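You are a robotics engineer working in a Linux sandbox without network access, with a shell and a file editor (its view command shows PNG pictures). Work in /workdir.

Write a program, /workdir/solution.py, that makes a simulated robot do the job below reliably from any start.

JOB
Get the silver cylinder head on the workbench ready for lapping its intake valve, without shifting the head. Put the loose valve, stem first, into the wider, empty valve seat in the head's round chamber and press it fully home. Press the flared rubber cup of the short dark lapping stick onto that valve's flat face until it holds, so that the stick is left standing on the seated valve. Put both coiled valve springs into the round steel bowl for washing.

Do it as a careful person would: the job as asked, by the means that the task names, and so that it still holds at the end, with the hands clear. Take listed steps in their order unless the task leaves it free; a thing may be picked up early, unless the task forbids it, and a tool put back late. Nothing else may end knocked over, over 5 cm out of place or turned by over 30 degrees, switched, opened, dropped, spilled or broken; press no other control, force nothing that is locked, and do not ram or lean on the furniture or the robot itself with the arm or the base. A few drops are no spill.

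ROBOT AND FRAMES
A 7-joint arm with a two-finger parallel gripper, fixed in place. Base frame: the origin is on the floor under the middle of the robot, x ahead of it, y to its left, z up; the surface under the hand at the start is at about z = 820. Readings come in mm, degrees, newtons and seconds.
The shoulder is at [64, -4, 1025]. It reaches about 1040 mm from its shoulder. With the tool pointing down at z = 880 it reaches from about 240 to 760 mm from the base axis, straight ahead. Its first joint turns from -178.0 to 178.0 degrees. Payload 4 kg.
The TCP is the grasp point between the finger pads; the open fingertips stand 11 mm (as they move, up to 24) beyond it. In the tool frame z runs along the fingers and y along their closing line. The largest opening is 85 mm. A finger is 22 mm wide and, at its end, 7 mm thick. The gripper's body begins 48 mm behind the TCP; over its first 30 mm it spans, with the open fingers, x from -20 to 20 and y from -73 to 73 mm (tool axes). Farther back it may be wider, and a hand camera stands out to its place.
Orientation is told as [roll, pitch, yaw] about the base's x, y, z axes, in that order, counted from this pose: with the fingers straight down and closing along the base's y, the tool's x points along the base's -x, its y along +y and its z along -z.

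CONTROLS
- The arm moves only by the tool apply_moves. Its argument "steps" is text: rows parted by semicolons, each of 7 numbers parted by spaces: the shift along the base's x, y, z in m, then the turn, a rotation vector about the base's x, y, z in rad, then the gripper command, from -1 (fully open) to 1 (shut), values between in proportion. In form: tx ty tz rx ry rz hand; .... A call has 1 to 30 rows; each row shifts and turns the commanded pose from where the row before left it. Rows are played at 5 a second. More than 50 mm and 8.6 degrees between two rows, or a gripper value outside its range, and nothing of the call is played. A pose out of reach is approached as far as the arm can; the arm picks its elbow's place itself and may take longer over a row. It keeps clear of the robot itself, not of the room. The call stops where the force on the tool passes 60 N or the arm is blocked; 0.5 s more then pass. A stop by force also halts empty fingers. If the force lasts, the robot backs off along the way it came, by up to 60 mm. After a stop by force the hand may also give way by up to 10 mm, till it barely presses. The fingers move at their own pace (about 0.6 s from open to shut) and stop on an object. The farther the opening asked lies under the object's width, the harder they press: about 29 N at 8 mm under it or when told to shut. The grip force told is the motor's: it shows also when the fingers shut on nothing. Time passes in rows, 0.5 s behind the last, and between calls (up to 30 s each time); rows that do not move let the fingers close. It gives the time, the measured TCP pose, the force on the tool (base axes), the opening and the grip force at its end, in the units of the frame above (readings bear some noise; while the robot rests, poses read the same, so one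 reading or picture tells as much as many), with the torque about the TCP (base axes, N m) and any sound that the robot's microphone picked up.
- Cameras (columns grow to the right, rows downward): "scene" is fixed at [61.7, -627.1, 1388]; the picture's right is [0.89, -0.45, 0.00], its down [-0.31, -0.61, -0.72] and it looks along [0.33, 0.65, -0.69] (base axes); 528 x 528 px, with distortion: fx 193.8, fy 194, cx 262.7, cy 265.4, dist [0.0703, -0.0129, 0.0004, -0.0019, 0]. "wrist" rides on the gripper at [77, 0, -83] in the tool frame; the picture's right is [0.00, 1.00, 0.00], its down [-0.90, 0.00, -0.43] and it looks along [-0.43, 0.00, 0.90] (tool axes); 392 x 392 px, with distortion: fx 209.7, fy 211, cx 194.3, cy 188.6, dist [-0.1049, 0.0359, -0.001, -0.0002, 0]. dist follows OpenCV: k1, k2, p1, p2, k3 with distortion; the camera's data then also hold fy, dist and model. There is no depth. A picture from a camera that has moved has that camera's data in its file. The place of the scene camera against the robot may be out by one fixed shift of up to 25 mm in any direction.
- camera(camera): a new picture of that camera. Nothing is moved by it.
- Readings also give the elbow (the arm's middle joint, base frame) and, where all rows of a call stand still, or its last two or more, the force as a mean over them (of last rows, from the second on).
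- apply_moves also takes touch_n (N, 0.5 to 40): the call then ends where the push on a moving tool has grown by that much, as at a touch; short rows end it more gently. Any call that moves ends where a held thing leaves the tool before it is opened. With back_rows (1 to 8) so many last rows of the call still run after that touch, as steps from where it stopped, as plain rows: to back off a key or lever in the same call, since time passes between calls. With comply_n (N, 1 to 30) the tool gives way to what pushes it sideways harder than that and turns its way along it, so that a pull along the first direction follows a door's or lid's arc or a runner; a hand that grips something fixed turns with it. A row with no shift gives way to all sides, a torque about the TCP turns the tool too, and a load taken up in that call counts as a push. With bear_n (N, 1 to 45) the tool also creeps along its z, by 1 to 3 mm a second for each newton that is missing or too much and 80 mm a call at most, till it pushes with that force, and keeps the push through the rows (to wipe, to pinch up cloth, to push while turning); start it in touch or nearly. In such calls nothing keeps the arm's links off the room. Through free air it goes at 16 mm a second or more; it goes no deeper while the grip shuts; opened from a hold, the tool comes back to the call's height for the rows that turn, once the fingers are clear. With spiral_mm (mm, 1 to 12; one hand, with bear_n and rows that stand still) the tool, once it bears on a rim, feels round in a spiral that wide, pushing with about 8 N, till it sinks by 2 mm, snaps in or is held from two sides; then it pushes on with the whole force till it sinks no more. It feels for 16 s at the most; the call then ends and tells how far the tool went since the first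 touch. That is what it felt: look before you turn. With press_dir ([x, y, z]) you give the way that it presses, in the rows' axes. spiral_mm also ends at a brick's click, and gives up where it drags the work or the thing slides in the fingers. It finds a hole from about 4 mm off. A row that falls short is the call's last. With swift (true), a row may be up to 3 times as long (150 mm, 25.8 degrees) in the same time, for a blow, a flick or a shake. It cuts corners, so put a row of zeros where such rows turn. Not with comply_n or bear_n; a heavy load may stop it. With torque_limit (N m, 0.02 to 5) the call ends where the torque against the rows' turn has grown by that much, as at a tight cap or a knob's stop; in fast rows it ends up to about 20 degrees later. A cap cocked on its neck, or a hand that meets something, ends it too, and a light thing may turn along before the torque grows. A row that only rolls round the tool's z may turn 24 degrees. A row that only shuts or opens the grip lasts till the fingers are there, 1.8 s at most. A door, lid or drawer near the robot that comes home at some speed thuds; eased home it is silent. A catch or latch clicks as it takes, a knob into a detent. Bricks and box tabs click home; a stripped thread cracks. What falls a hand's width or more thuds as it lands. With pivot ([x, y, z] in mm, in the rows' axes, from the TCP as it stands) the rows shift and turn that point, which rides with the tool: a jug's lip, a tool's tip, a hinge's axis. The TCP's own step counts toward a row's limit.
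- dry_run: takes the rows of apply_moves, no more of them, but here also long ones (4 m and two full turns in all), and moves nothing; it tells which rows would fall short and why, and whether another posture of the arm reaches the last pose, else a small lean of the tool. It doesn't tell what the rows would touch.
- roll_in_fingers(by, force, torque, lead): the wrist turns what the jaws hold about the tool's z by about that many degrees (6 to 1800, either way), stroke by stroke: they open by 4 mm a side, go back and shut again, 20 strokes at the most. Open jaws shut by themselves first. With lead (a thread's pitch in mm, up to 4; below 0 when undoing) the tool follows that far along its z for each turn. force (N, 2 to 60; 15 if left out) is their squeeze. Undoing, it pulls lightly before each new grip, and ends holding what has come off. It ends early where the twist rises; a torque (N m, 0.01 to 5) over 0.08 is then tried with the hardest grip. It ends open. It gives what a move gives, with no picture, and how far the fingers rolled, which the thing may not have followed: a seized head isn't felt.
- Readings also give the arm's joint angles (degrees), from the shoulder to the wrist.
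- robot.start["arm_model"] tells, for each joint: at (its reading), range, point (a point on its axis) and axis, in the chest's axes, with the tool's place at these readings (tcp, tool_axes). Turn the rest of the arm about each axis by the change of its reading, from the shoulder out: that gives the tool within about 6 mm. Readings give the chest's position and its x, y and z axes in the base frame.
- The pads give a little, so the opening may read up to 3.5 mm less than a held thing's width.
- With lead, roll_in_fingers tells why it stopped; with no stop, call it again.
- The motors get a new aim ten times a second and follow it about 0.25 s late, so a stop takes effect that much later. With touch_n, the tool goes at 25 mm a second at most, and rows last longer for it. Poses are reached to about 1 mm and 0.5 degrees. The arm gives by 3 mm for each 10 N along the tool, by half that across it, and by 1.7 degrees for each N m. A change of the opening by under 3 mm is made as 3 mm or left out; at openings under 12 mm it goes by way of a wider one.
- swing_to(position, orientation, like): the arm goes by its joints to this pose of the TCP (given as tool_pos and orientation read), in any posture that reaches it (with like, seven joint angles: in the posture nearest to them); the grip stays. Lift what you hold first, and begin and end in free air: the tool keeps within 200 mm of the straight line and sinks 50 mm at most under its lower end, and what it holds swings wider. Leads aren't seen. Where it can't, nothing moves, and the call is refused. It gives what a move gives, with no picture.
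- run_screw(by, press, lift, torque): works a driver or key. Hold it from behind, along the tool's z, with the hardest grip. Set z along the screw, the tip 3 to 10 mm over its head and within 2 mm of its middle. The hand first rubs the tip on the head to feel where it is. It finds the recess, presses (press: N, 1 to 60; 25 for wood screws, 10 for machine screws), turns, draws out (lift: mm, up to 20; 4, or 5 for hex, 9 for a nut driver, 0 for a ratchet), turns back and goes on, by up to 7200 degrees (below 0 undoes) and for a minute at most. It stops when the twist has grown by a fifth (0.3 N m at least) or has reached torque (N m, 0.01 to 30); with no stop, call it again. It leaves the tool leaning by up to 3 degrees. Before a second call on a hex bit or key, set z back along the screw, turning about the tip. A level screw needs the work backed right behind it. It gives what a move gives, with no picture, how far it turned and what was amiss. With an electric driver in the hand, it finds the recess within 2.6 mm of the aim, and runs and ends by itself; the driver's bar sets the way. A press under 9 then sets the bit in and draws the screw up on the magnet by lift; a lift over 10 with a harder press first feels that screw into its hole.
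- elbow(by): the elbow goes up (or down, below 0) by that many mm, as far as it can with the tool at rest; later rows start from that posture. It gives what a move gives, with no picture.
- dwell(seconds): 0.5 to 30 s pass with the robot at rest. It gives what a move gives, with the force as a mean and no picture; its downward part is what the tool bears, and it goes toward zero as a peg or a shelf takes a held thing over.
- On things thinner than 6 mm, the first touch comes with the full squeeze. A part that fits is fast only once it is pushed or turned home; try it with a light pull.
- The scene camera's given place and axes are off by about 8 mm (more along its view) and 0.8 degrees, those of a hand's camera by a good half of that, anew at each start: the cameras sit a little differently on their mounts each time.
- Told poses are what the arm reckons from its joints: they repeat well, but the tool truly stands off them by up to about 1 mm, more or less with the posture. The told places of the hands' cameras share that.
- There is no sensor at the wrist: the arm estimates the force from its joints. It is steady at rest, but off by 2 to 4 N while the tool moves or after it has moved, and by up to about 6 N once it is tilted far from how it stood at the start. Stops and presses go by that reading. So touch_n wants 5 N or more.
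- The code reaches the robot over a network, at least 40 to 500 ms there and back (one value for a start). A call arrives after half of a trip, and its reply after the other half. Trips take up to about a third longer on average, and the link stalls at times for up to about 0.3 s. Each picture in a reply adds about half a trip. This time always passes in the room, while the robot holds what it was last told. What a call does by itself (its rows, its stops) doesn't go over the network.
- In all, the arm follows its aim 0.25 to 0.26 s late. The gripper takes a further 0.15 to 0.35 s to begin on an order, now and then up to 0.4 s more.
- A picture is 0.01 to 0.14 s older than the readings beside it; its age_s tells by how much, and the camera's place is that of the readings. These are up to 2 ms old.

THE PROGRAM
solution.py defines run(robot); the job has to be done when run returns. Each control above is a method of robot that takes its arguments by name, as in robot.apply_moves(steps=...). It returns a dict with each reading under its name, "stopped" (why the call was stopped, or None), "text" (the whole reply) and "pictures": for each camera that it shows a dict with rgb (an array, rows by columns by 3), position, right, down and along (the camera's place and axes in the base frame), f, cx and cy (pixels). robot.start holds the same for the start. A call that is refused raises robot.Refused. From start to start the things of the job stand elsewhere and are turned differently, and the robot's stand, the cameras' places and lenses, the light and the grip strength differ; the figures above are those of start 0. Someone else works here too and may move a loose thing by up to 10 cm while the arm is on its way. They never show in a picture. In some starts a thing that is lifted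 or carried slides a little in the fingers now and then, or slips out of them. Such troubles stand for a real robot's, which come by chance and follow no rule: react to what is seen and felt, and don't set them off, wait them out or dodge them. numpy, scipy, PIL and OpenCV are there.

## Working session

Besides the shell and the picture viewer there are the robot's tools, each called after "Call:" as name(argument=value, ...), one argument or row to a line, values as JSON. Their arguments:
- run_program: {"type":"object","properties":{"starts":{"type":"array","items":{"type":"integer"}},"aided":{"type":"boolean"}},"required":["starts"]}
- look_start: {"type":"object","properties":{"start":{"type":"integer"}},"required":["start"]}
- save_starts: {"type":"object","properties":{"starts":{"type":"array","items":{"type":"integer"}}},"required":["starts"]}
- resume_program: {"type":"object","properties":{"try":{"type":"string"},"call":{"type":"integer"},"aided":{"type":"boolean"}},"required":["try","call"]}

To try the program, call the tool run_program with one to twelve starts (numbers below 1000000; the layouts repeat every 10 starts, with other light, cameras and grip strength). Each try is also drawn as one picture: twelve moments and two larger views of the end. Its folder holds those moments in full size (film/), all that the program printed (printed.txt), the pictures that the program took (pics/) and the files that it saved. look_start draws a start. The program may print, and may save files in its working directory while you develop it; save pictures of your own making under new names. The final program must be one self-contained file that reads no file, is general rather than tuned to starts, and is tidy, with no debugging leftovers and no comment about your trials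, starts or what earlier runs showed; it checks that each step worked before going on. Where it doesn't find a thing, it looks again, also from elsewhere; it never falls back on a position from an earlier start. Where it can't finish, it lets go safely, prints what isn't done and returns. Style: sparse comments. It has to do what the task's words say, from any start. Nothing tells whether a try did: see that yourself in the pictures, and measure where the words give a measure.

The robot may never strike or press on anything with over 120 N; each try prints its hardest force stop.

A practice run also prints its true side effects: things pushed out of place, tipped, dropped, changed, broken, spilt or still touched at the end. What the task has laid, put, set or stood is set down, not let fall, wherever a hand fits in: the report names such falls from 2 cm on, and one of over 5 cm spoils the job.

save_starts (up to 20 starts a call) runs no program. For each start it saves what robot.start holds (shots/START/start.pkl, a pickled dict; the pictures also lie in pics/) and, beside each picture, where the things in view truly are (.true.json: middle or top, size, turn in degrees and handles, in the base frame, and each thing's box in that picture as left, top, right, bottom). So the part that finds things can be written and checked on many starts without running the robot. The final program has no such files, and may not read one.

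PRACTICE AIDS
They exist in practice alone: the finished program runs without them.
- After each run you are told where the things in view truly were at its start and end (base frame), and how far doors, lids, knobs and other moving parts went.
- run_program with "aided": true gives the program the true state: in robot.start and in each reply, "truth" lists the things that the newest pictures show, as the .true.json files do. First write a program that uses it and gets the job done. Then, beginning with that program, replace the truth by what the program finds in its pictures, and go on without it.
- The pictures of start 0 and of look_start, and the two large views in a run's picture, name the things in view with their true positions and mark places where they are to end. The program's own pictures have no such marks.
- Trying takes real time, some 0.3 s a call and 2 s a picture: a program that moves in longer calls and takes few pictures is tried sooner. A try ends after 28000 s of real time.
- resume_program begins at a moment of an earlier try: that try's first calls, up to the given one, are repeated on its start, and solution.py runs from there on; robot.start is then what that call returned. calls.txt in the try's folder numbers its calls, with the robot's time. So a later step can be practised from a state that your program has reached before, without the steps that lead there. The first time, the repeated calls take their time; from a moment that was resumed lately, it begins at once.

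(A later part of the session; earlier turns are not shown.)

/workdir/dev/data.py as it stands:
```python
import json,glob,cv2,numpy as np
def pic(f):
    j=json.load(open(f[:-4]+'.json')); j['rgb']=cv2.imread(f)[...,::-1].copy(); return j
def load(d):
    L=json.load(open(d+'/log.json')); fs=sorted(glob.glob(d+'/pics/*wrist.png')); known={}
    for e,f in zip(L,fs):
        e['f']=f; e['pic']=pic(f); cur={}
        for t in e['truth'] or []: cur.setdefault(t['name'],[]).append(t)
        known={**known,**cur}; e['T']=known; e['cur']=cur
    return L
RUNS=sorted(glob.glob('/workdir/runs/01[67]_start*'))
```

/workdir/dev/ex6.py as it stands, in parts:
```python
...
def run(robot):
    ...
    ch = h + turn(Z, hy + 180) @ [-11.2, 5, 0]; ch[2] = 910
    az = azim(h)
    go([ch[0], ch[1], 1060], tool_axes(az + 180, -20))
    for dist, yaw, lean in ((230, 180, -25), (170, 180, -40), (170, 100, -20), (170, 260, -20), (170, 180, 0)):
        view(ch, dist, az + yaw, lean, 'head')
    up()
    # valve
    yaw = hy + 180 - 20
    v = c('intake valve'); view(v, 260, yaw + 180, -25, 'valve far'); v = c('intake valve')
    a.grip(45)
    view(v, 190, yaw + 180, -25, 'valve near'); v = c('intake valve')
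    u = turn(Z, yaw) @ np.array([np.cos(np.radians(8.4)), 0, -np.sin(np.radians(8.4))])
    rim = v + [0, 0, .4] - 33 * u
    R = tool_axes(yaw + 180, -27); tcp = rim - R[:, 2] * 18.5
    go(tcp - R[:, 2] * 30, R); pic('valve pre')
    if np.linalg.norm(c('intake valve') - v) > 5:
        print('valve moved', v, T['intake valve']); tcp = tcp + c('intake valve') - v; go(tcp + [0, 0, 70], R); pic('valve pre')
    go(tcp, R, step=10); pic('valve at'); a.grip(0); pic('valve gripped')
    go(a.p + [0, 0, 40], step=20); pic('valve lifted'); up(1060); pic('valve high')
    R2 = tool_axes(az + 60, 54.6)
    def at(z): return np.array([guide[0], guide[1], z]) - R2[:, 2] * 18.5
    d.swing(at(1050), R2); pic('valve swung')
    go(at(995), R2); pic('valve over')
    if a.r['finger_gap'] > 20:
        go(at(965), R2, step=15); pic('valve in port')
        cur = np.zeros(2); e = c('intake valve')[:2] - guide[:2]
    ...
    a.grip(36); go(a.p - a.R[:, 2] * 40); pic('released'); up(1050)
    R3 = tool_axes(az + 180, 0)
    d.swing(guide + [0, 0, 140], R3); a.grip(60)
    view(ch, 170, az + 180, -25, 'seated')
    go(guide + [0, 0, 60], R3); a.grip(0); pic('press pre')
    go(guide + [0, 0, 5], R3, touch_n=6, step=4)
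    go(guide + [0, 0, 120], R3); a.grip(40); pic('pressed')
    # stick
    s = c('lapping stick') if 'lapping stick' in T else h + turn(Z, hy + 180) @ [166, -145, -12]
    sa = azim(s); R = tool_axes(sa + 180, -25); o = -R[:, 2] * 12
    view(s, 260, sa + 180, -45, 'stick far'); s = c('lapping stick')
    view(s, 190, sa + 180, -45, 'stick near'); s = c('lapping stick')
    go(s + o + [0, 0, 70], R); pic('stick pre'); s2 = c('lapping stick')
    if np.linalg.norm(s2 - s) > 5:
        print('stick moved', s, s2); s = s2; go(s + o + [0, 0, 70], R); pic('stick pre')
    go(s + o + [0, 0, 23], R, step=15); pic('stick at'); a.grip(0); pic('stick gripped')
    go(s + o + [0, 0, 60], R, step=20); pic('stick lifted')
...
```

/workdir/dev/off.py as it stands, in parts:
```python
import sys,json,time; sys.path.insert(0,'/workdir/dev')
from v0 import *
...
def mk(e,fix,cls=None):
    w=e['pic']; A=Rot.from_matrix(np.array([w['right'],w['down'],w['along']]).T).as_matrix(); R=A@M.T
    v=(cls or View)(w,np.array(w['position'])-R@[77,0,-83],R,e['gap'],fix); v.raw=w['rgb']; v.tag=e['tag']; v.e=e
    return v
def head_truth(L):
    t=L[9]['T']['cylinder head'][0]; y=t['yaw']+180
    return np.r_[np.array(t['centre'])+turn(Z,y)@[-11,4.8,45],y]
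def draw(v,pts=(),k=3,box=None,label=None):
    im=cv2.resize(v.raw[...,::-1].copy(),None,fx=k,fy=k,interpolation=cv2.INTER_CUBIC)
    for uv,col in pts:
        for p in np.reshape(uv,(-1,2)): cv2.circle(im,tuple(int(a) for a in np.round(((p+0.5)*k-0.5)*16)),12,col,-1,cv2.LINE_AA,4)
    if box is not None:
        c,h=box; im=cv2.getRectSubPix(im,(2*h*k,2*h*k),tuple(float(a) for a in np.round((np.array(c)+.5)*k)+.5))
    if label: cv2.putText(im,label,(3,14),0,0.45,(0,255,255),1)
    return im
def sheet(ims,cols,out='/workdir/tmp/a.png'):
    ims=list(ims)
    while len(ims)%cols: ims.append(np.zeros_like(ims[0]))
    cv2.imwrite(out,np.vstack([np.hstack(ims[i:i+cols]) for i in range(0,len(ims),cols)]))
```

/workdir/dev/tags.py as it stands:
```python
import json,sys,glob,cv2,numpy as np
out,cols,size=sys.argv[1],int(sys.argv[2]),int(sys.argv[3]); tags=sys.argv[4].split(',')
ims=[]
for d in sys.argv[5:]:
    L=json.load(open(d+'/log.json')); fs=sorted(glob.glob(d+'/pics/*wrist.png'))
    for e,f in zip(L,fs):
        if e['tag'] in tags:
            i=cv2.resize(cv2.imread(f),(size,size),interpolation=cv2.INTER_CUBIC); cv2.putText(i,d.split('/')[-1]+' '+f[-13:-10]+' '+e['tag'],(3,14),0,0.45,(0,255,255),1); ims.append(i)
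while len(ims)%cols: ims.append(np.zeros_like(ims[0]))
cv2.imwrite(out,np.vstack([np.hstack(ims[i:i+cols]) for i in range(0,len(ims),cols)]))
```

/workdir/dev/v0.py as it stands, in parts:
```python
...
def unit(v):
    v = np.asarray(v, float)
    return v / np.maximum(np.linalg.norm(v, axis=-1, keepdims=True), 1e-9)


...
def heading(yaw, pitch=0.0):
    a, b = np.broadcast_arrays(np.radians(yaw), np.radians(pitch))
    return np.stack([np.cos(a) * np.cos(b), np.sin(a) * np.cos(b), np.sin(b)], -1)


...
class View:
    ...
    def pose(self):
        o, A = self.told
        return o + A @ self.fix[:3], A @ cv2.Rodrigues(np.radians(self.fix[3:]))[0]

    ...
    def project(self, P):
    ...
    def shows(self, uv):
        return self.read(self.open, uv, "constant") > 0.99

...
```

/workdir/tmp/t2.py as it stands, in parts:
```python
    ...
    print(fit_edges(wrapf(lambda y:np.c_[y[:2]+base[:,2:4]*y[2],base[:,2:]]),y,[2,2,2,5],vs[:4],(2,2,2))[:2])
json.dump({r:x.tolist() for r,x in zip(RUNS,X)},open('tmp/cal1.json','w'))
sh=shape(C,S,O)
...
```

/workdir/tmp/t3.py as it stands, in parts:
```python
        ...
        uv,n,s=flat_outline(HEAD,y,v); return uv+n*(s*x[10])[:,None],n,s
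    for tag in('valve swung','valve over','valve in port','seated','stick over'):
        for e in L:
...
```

```bash
cd /workdir && cat > tmp/t5.py <<'EOF'
import sys; sys.path.insert(0,'/workdir/dev')
from off import *
cal=json.load(open('tmp/cal1.json'))
def rect(v,o,u,s0,s1,w,k=9):
    c=v.pose()[0]; n=unit(np.cross(u,c-o))
    S=np.arange(s0,s1,1/k); T=np.arange(-w,w,1/k)
    uv=v.project(o+S[:,None,None]*u+T[None,:,None]*n).astype(np.float32)
    im=cv2.remap(v.raw[...,::-1].copy(),uv[...,0],uv[...,1],cv2.INTER_CUBIC)
    im=(255*(im/255.)**0.7).astype(np.uint8)
    for s in range(0,s1,10): cv2.line(im,(0,int((s-s0)*k)),(20,int((s-s0)*k)),(0,255,255)); cv2.putText(im,str(s),(0,int((s-s0)*k)-2),0,.4,(0,255,255))
    for t in range(-15,16,5): cv2.line(im,(int((t+w)*k),0),(int((t+w)*k),15),(0,255,255))
    return im
ims=[]
for run in (RUNS[1],RUNS[4],RUNS[5]):
    L=load(run); x=np.array(cal[run]); fix=x[4:10]; T=head_truth(L); d=x[:3]-T[:3]
    for e in L:
        if e['tag']=='valve at':
            t=e['T']['intake valve'][0]; print(t); u=heading(T[3]-20,-8.4); ims.append(rect(mk(e,fix),np.array(t['centre'])+d+[0,0,.4]-34*u,u,-8,76,18))
        if e['tag']=='valve swung':
            t=e['T']['intake valve'][0]; print(t); u=-Z; ims.append(rect(mk(e,fix),np.array(t['centre'])+d-34*u,u,-8,76,18))
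ims2=[]
for run in (RUNS[1],RUNS[4],RUNS[5]):
    L=load(run); x=np.array(cal[run]); fix=x[4:10]; T=head_truth(L); d=x[:3]-T[:3]
    hs=[e for e in L if e['tag']=='head']; t=L[9]['T']['lapping stick'][0]; print(t)
    for e in (hs[1],hs[2]):
        ims2.append(rect(mk(e,fix),np.array(t['centre'])+d-[0,0,33],Z,-8,76,18))
sheet(ims+ims2,6)
EOF
python tmp/t5.py; python dev/tags.py tmp/b.png 5 392 'spring far,spring near,spring pre,spring at,spring over' runs/016_start3 runs/017_start26
```

```text
{'name': 'intake valve', 'centre': [724.0, 225.0, 827.0], 'size': [25.0, 25.0, 68.0], 'yaw': 150.0, 'tilt': 82, 'foot_top_z': [808.0, 847.0]}
{'name': 'intake valve', 'centre': [577.0, 303.0, 1016.0], 'size': [25.0, 25.0, 68.0], 'yaw': 81.0, 'tilt': 0, 'foot_top_z': [982.0, 1050.0]}
{'name': 'intake valve', 'centre': [571.0, -353.0, 827.0], 'size': [25.0, 25.0, 68.0], 'yaw': 105.0, 'tilt': 82, 'foot_top_z': [808.0, 847.0]}
{'name': 'intake valve', 'centre': [525.0, -192.0, 1016.0], 'size': [25.0, 25.0, 68.0], 'yaw': 27.0, 'tilt': 7, 'foot_top_z': [981.0, 1052.0]}
{'name': 'intake valve', 'centre': [571.0, -353.0, 827.0], 'size': [25.0, 25.0, 68.0], 'yaw': 105.0, 'tilt': 82, 'foot_top_z': [808.0, 847.0]}
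{'name': 'intake valve', 'centre': [523.0, -195.0, 1016.0], 'size': [25.0, 25.0, 68.0], 'yaw': 29.0, 'tilt': 1, 'foot_top_z': [982.0, 1050.0]}
{'name': 'lapping stick', 'centre': [799.0, 332.0, 853.0], 'size': [18.0, 18.0, 66.0], 'yaw': 135.0, 'tilt': 0, 'foot_top_z': [820.0, 886.0]}
{'name': 'lapping stick', 'centre': [700.0, -330.0, 853.0], 'size': [18.0, 18.0, 66.0], 'yaw': 90.0, 'tilt': 0, 'foot_top_z': [820.0, 886.0]}
{'name': 'lapping stick', 'centre': [700.0, -330.0, 853.0], 'size': [18.0, 18.0, 66.0], 'yaw': 90.0, 'tilt': 0, 'foot_top_z': [820.0, 886.0]}
```

View /workdir/tmp/a.png

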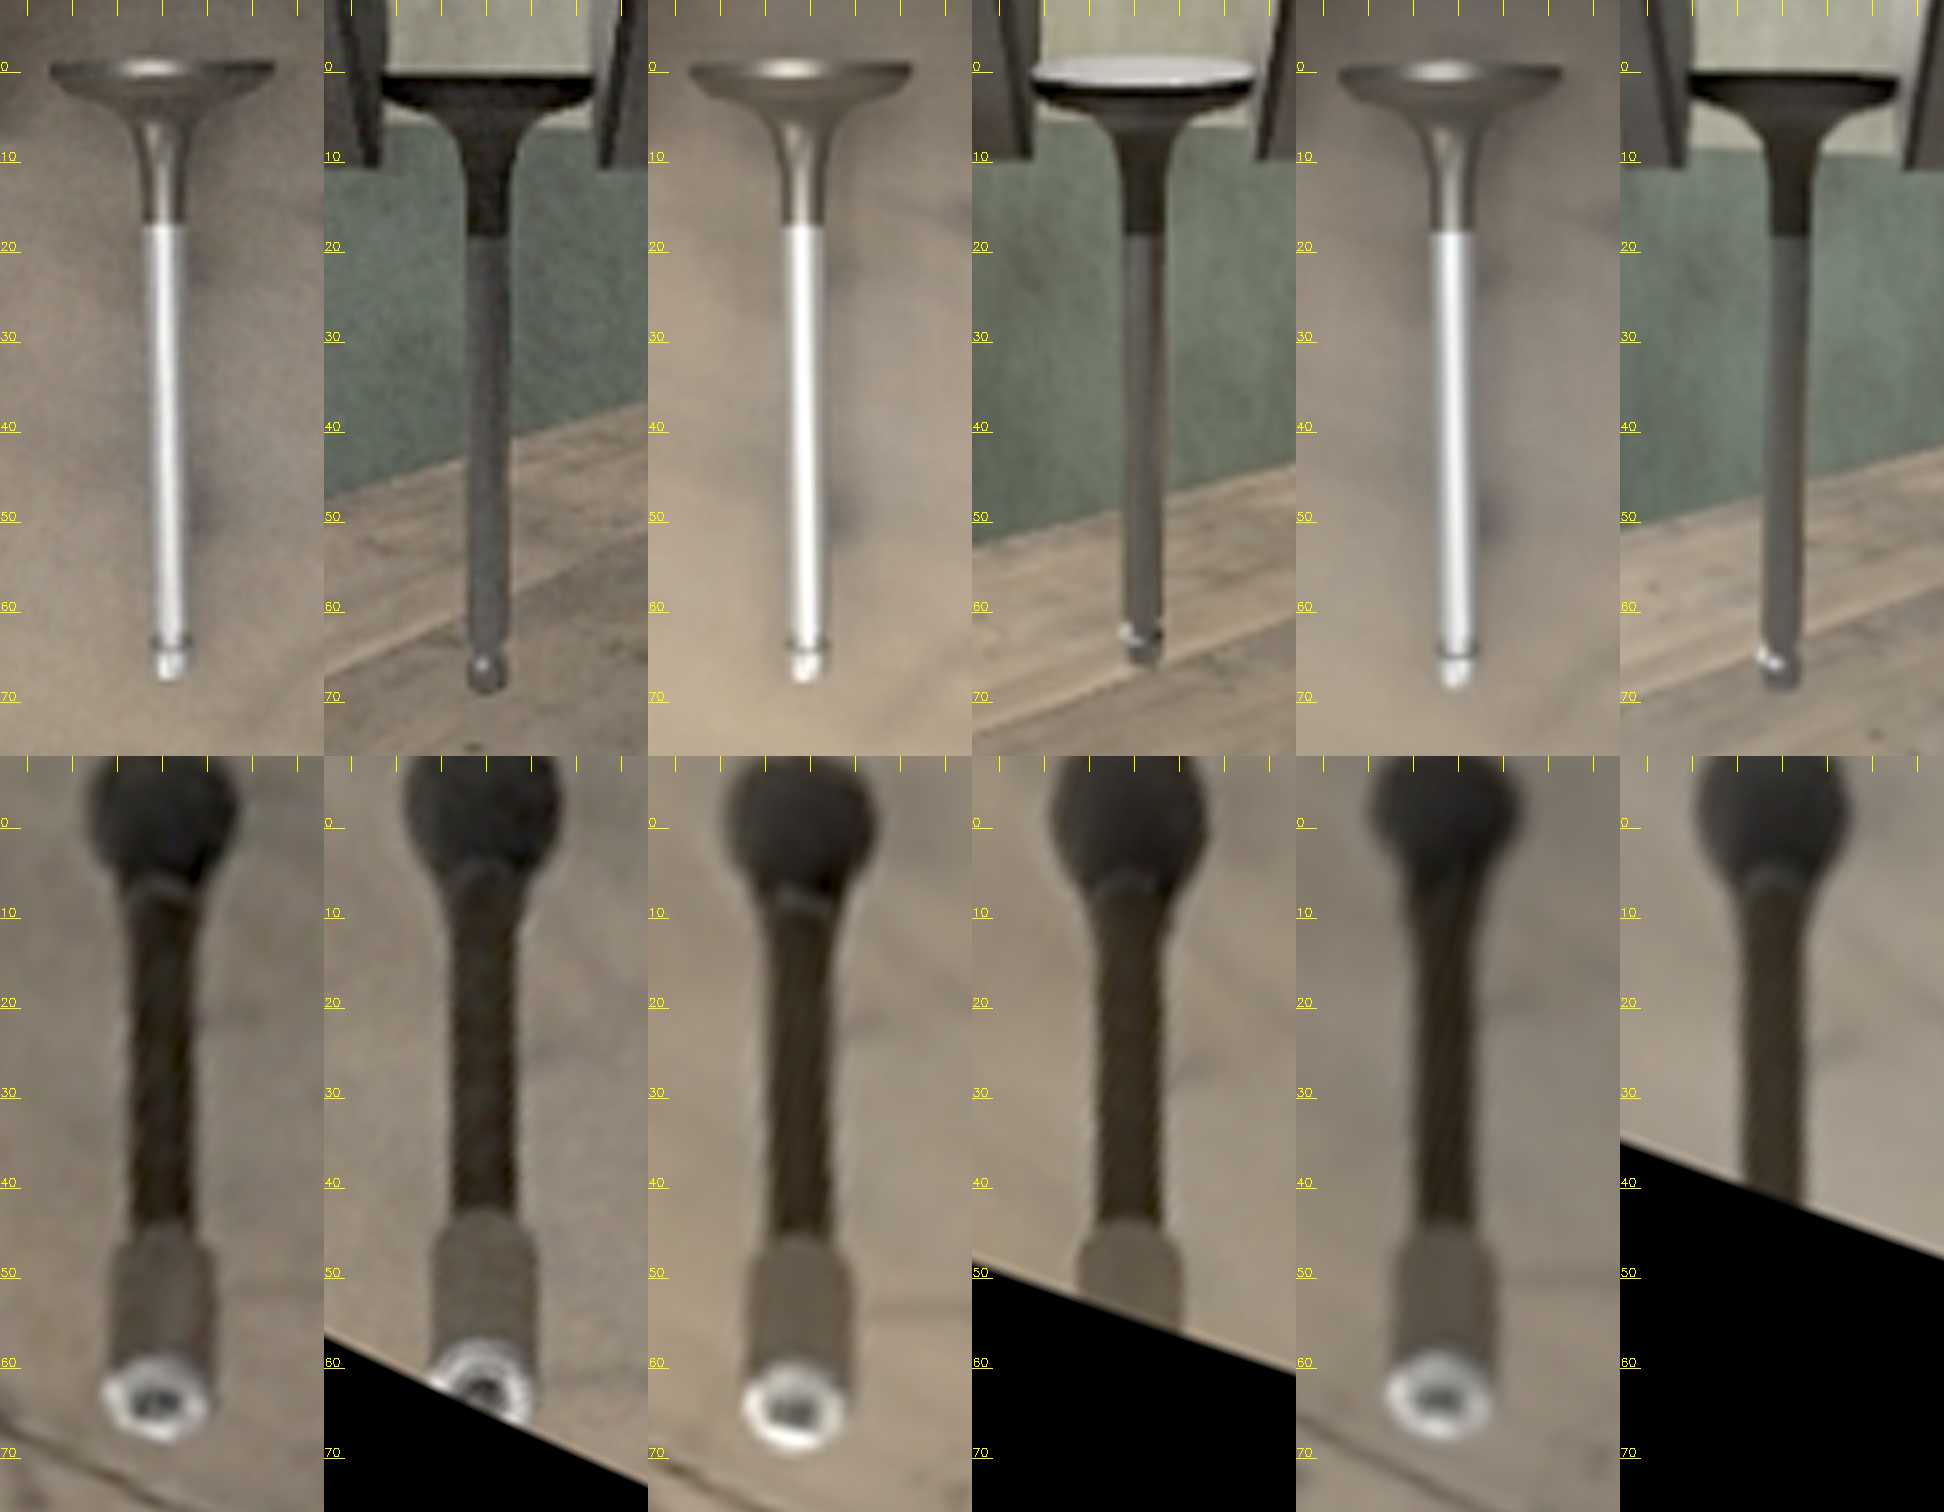

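View /workdir/tmp/b.png

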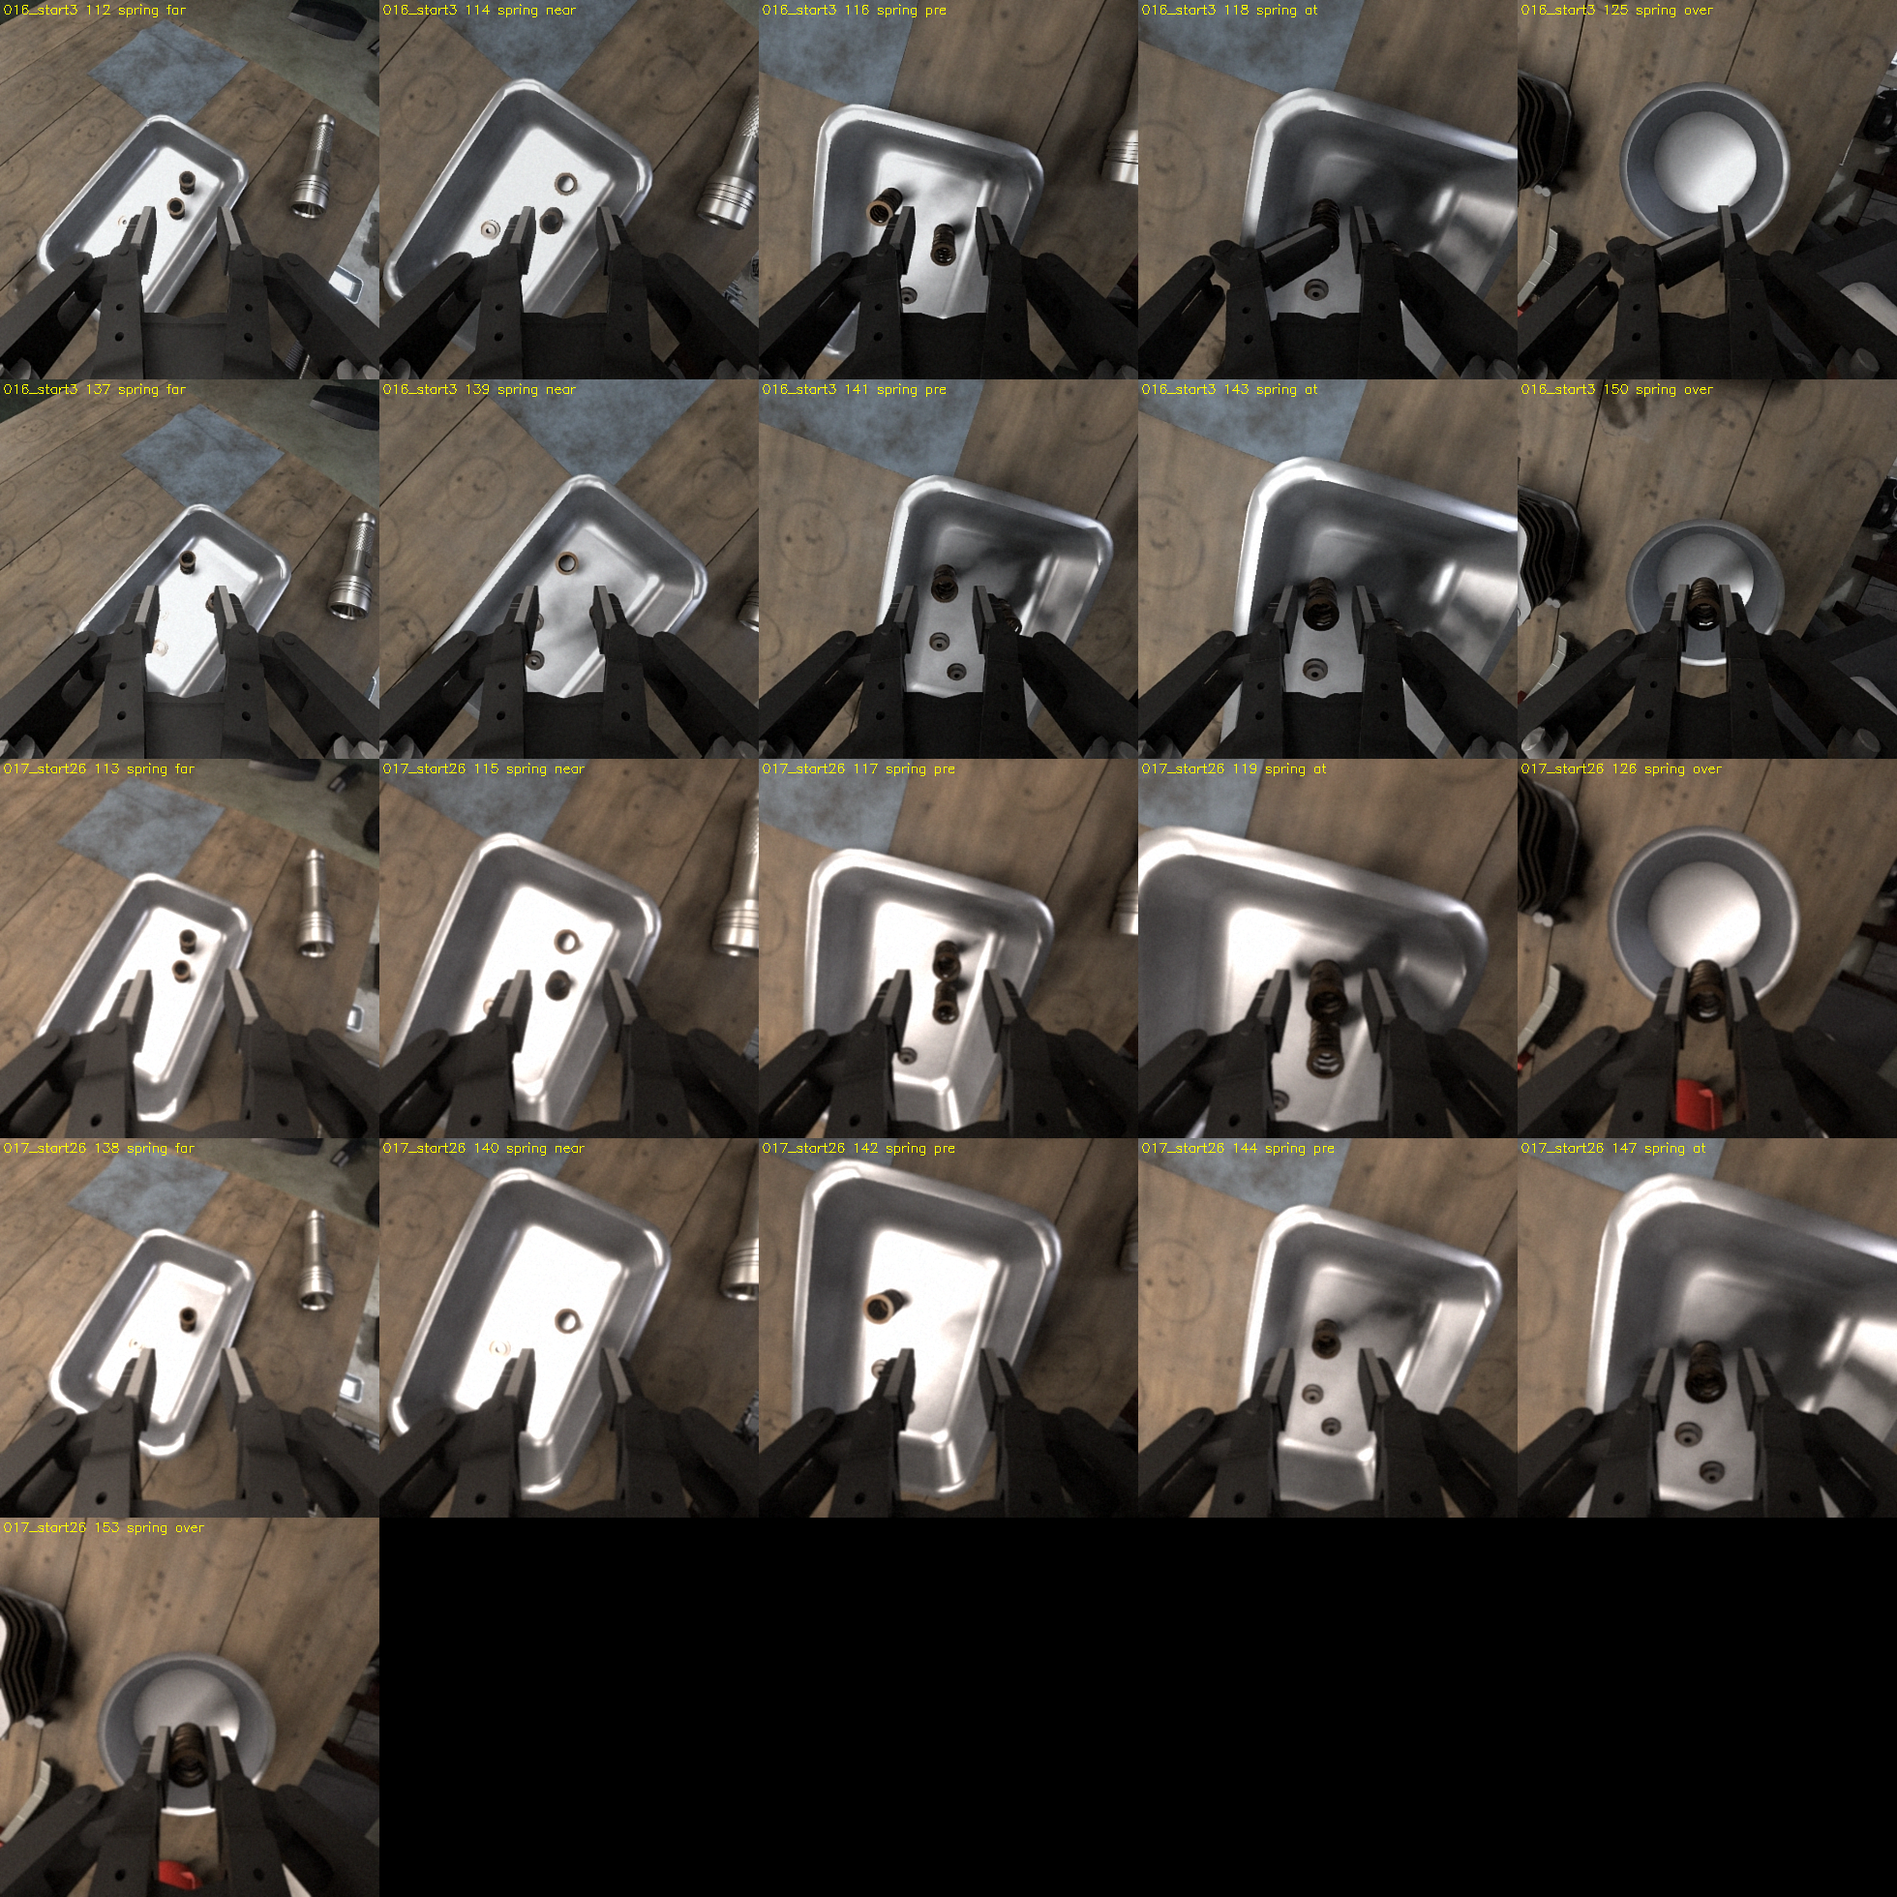

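```bash
cd /workdir && cat > tmp/t6.py <<'EOF'
import sys; sys.path.insert(0,'/workdir/dev')
from off import *
cal=json.load(open('tmp/cal1.json')); ims=[]
for run,name in ((RUNS[7],'lapping stick'),(RUNS[9],'intake valve')):
    L=load(run); x=np.array(cal[run]); fix=x[4:10]; n=0
    for e in L[22:]:
        for t in e['cur'].get(name,[]):
            if t['tilt']>60:
                v=mk(e,fix); uv=v.project(np.array(t['centre']))
                if v.shows(uv[None])[0] and n<8:
                    n+=1; print(e['tag'],t); ims.append(draw(v,[],5,(uv,45),e['tag']))
sheet(ims,4)
EOF
python tmp/t6.py; tail -20 runs/017_start27/printed.txt; ls runs/017_start27
```

```text
stick over {'name': 'lapping stick', 'centre': [582.0, -376.0, 828.0], 'size': [18.0, 18.0, 66.0], 'yaw': -119.0, 'tilt': 92, 'foot_top_z': [815.0, 840.0]}
stick low {'name': 'lapping stick', 'centre': [536.0, -443.0, 828.0], 'size': [18.0, 18.0, 66.0], 'yaw': 43.0, 'tilt': 92, 'foot_top_z': [817.0, 839.0]}
stick on {'name': 'lapping stick', 'centre': [530.0, -448.0, 828.0], 'size': [18.0, 18.0, 66.0], 'yaw': 44.0, 'tilt': 92, 'foot_top_z': [814.0, 841.0]}
stick left {'name': 'lapping stick', 'centre': [530.0, -448.0, 828.0], 'size': [18.0, 18.0, 66.0], 'yaw': 44.0, 'tilt': 92, 'foot_top_z': [814.0, 841.0]}
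spring far {'name': 'lapping stick', 'centre': [530.0, -448.0, 828.0], 'size': [18.0, 18.0, 66.0], 'yaw': 44.0, 'tilt': 92, 'foot_top_z': [814.0, 841.0]}
spring near {'name': 'lapping stick', 'centre': [530.0, -448.0, 828.0], 'size': [18.0, 18.0, 66.0], 'yaw': 44.0, 'tilt': 92, 'foot_top_z': [814.0, 841.0]}
spring pre {'name': 'lapping stick', 'centre': [530.0, -448.0, 828.0], 'size': [18.0, 18.0, 66.0], 'yaw': 44.0, 'tilt': 92, 'foot_top_z': [814.0, 841.0]}
spring lifted {'name': 'lapping stick', 'centre': [530.0, -448.0, 828.0], 'size': [18.0, 18.0, 66.0], 'yaw': 44.0, 'tilt': 92, 'foot_top_z': [814.0, 841.0]}
released {'name': 'intake valve', 'centre': [584.0, 334.0, 912.0], 'size': [25.0, 25.0, 68.0], 'yaw': 140.0, 'tilt': 90, 'foot_top_z': [895.0, 930.0]}
seated {'name': 'intake valve', 'centre': [584.0, 334.0, 912.0], 'size': [25.0, 25.0, 68.0], 'yaw': 140.0, 'tilt': 90, 'foot_top_z': [895.0, 930.0]}
press pre {'name': 'intake valve', 'centre': [584.0, 334.0, 912.0], 'size': [25.0, 25.0, 68.0], 'yaw': 140.0, 'tilt': 90, 'foot_top_z': [895.0, 930.0]}
pressed {'name': 'intake valve', 'centre': [583.0, 334.0, 912.0], 'size': [25.0, 25.0, 68.0], 'yaw': 136.0, 'tilt': 90, 'foot_top_z': [895.0, 930.0]}
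stick over {'name': 'intake valve', 'centre': [583.0, 334.0, 912.0], 'size': [25.0, 25.0, 68.0], 'yaw': 136.0, 'tilt': 90, 'foot_top_z': [895.0, 930.0]}
stick low {'name': 'intake valve', 'centre': [583.0, 334.0, 912.0], 'size': [25.0, 25.0, 68.0], 'yaw': 136.0, 'tilt': 90, 'foot_top_z': [895.0, 930.0]}
stick on {'name': 'intake valve', 'centre': [583.0, 334.0, 912.0], 'size': [25.0, 25.0, 68.0], 'yaw': 136.0, 'tilt': 90, 'foot_top_z': [895.0, 930.0]}
stick left {'name': 'intake valve', 'centre': [583.0, 334.0, 912.0], 'size': [25.0, 25.0, 68.0], 'yaw': 136.0, 'tilt': 90, 'foot_top_z': [895.0, 930.0]}
!! 98.8 [563.0, -275.8, 998.6] [0.0, 25.4, 149.4] F [0.7, 1.5, 2.3] gap 0.0 28.2 ['heard: thud', 'stopped in row 4: the held thing left the tool; the commanded pose is now the measured one']
moved released intake valve ([522.0, -244.0, 890.0], 2) ([523.0, -243.0, 868.0], 0)
calls.txt
film
film.png
log.json
pics
printed.txt
solution.py
```

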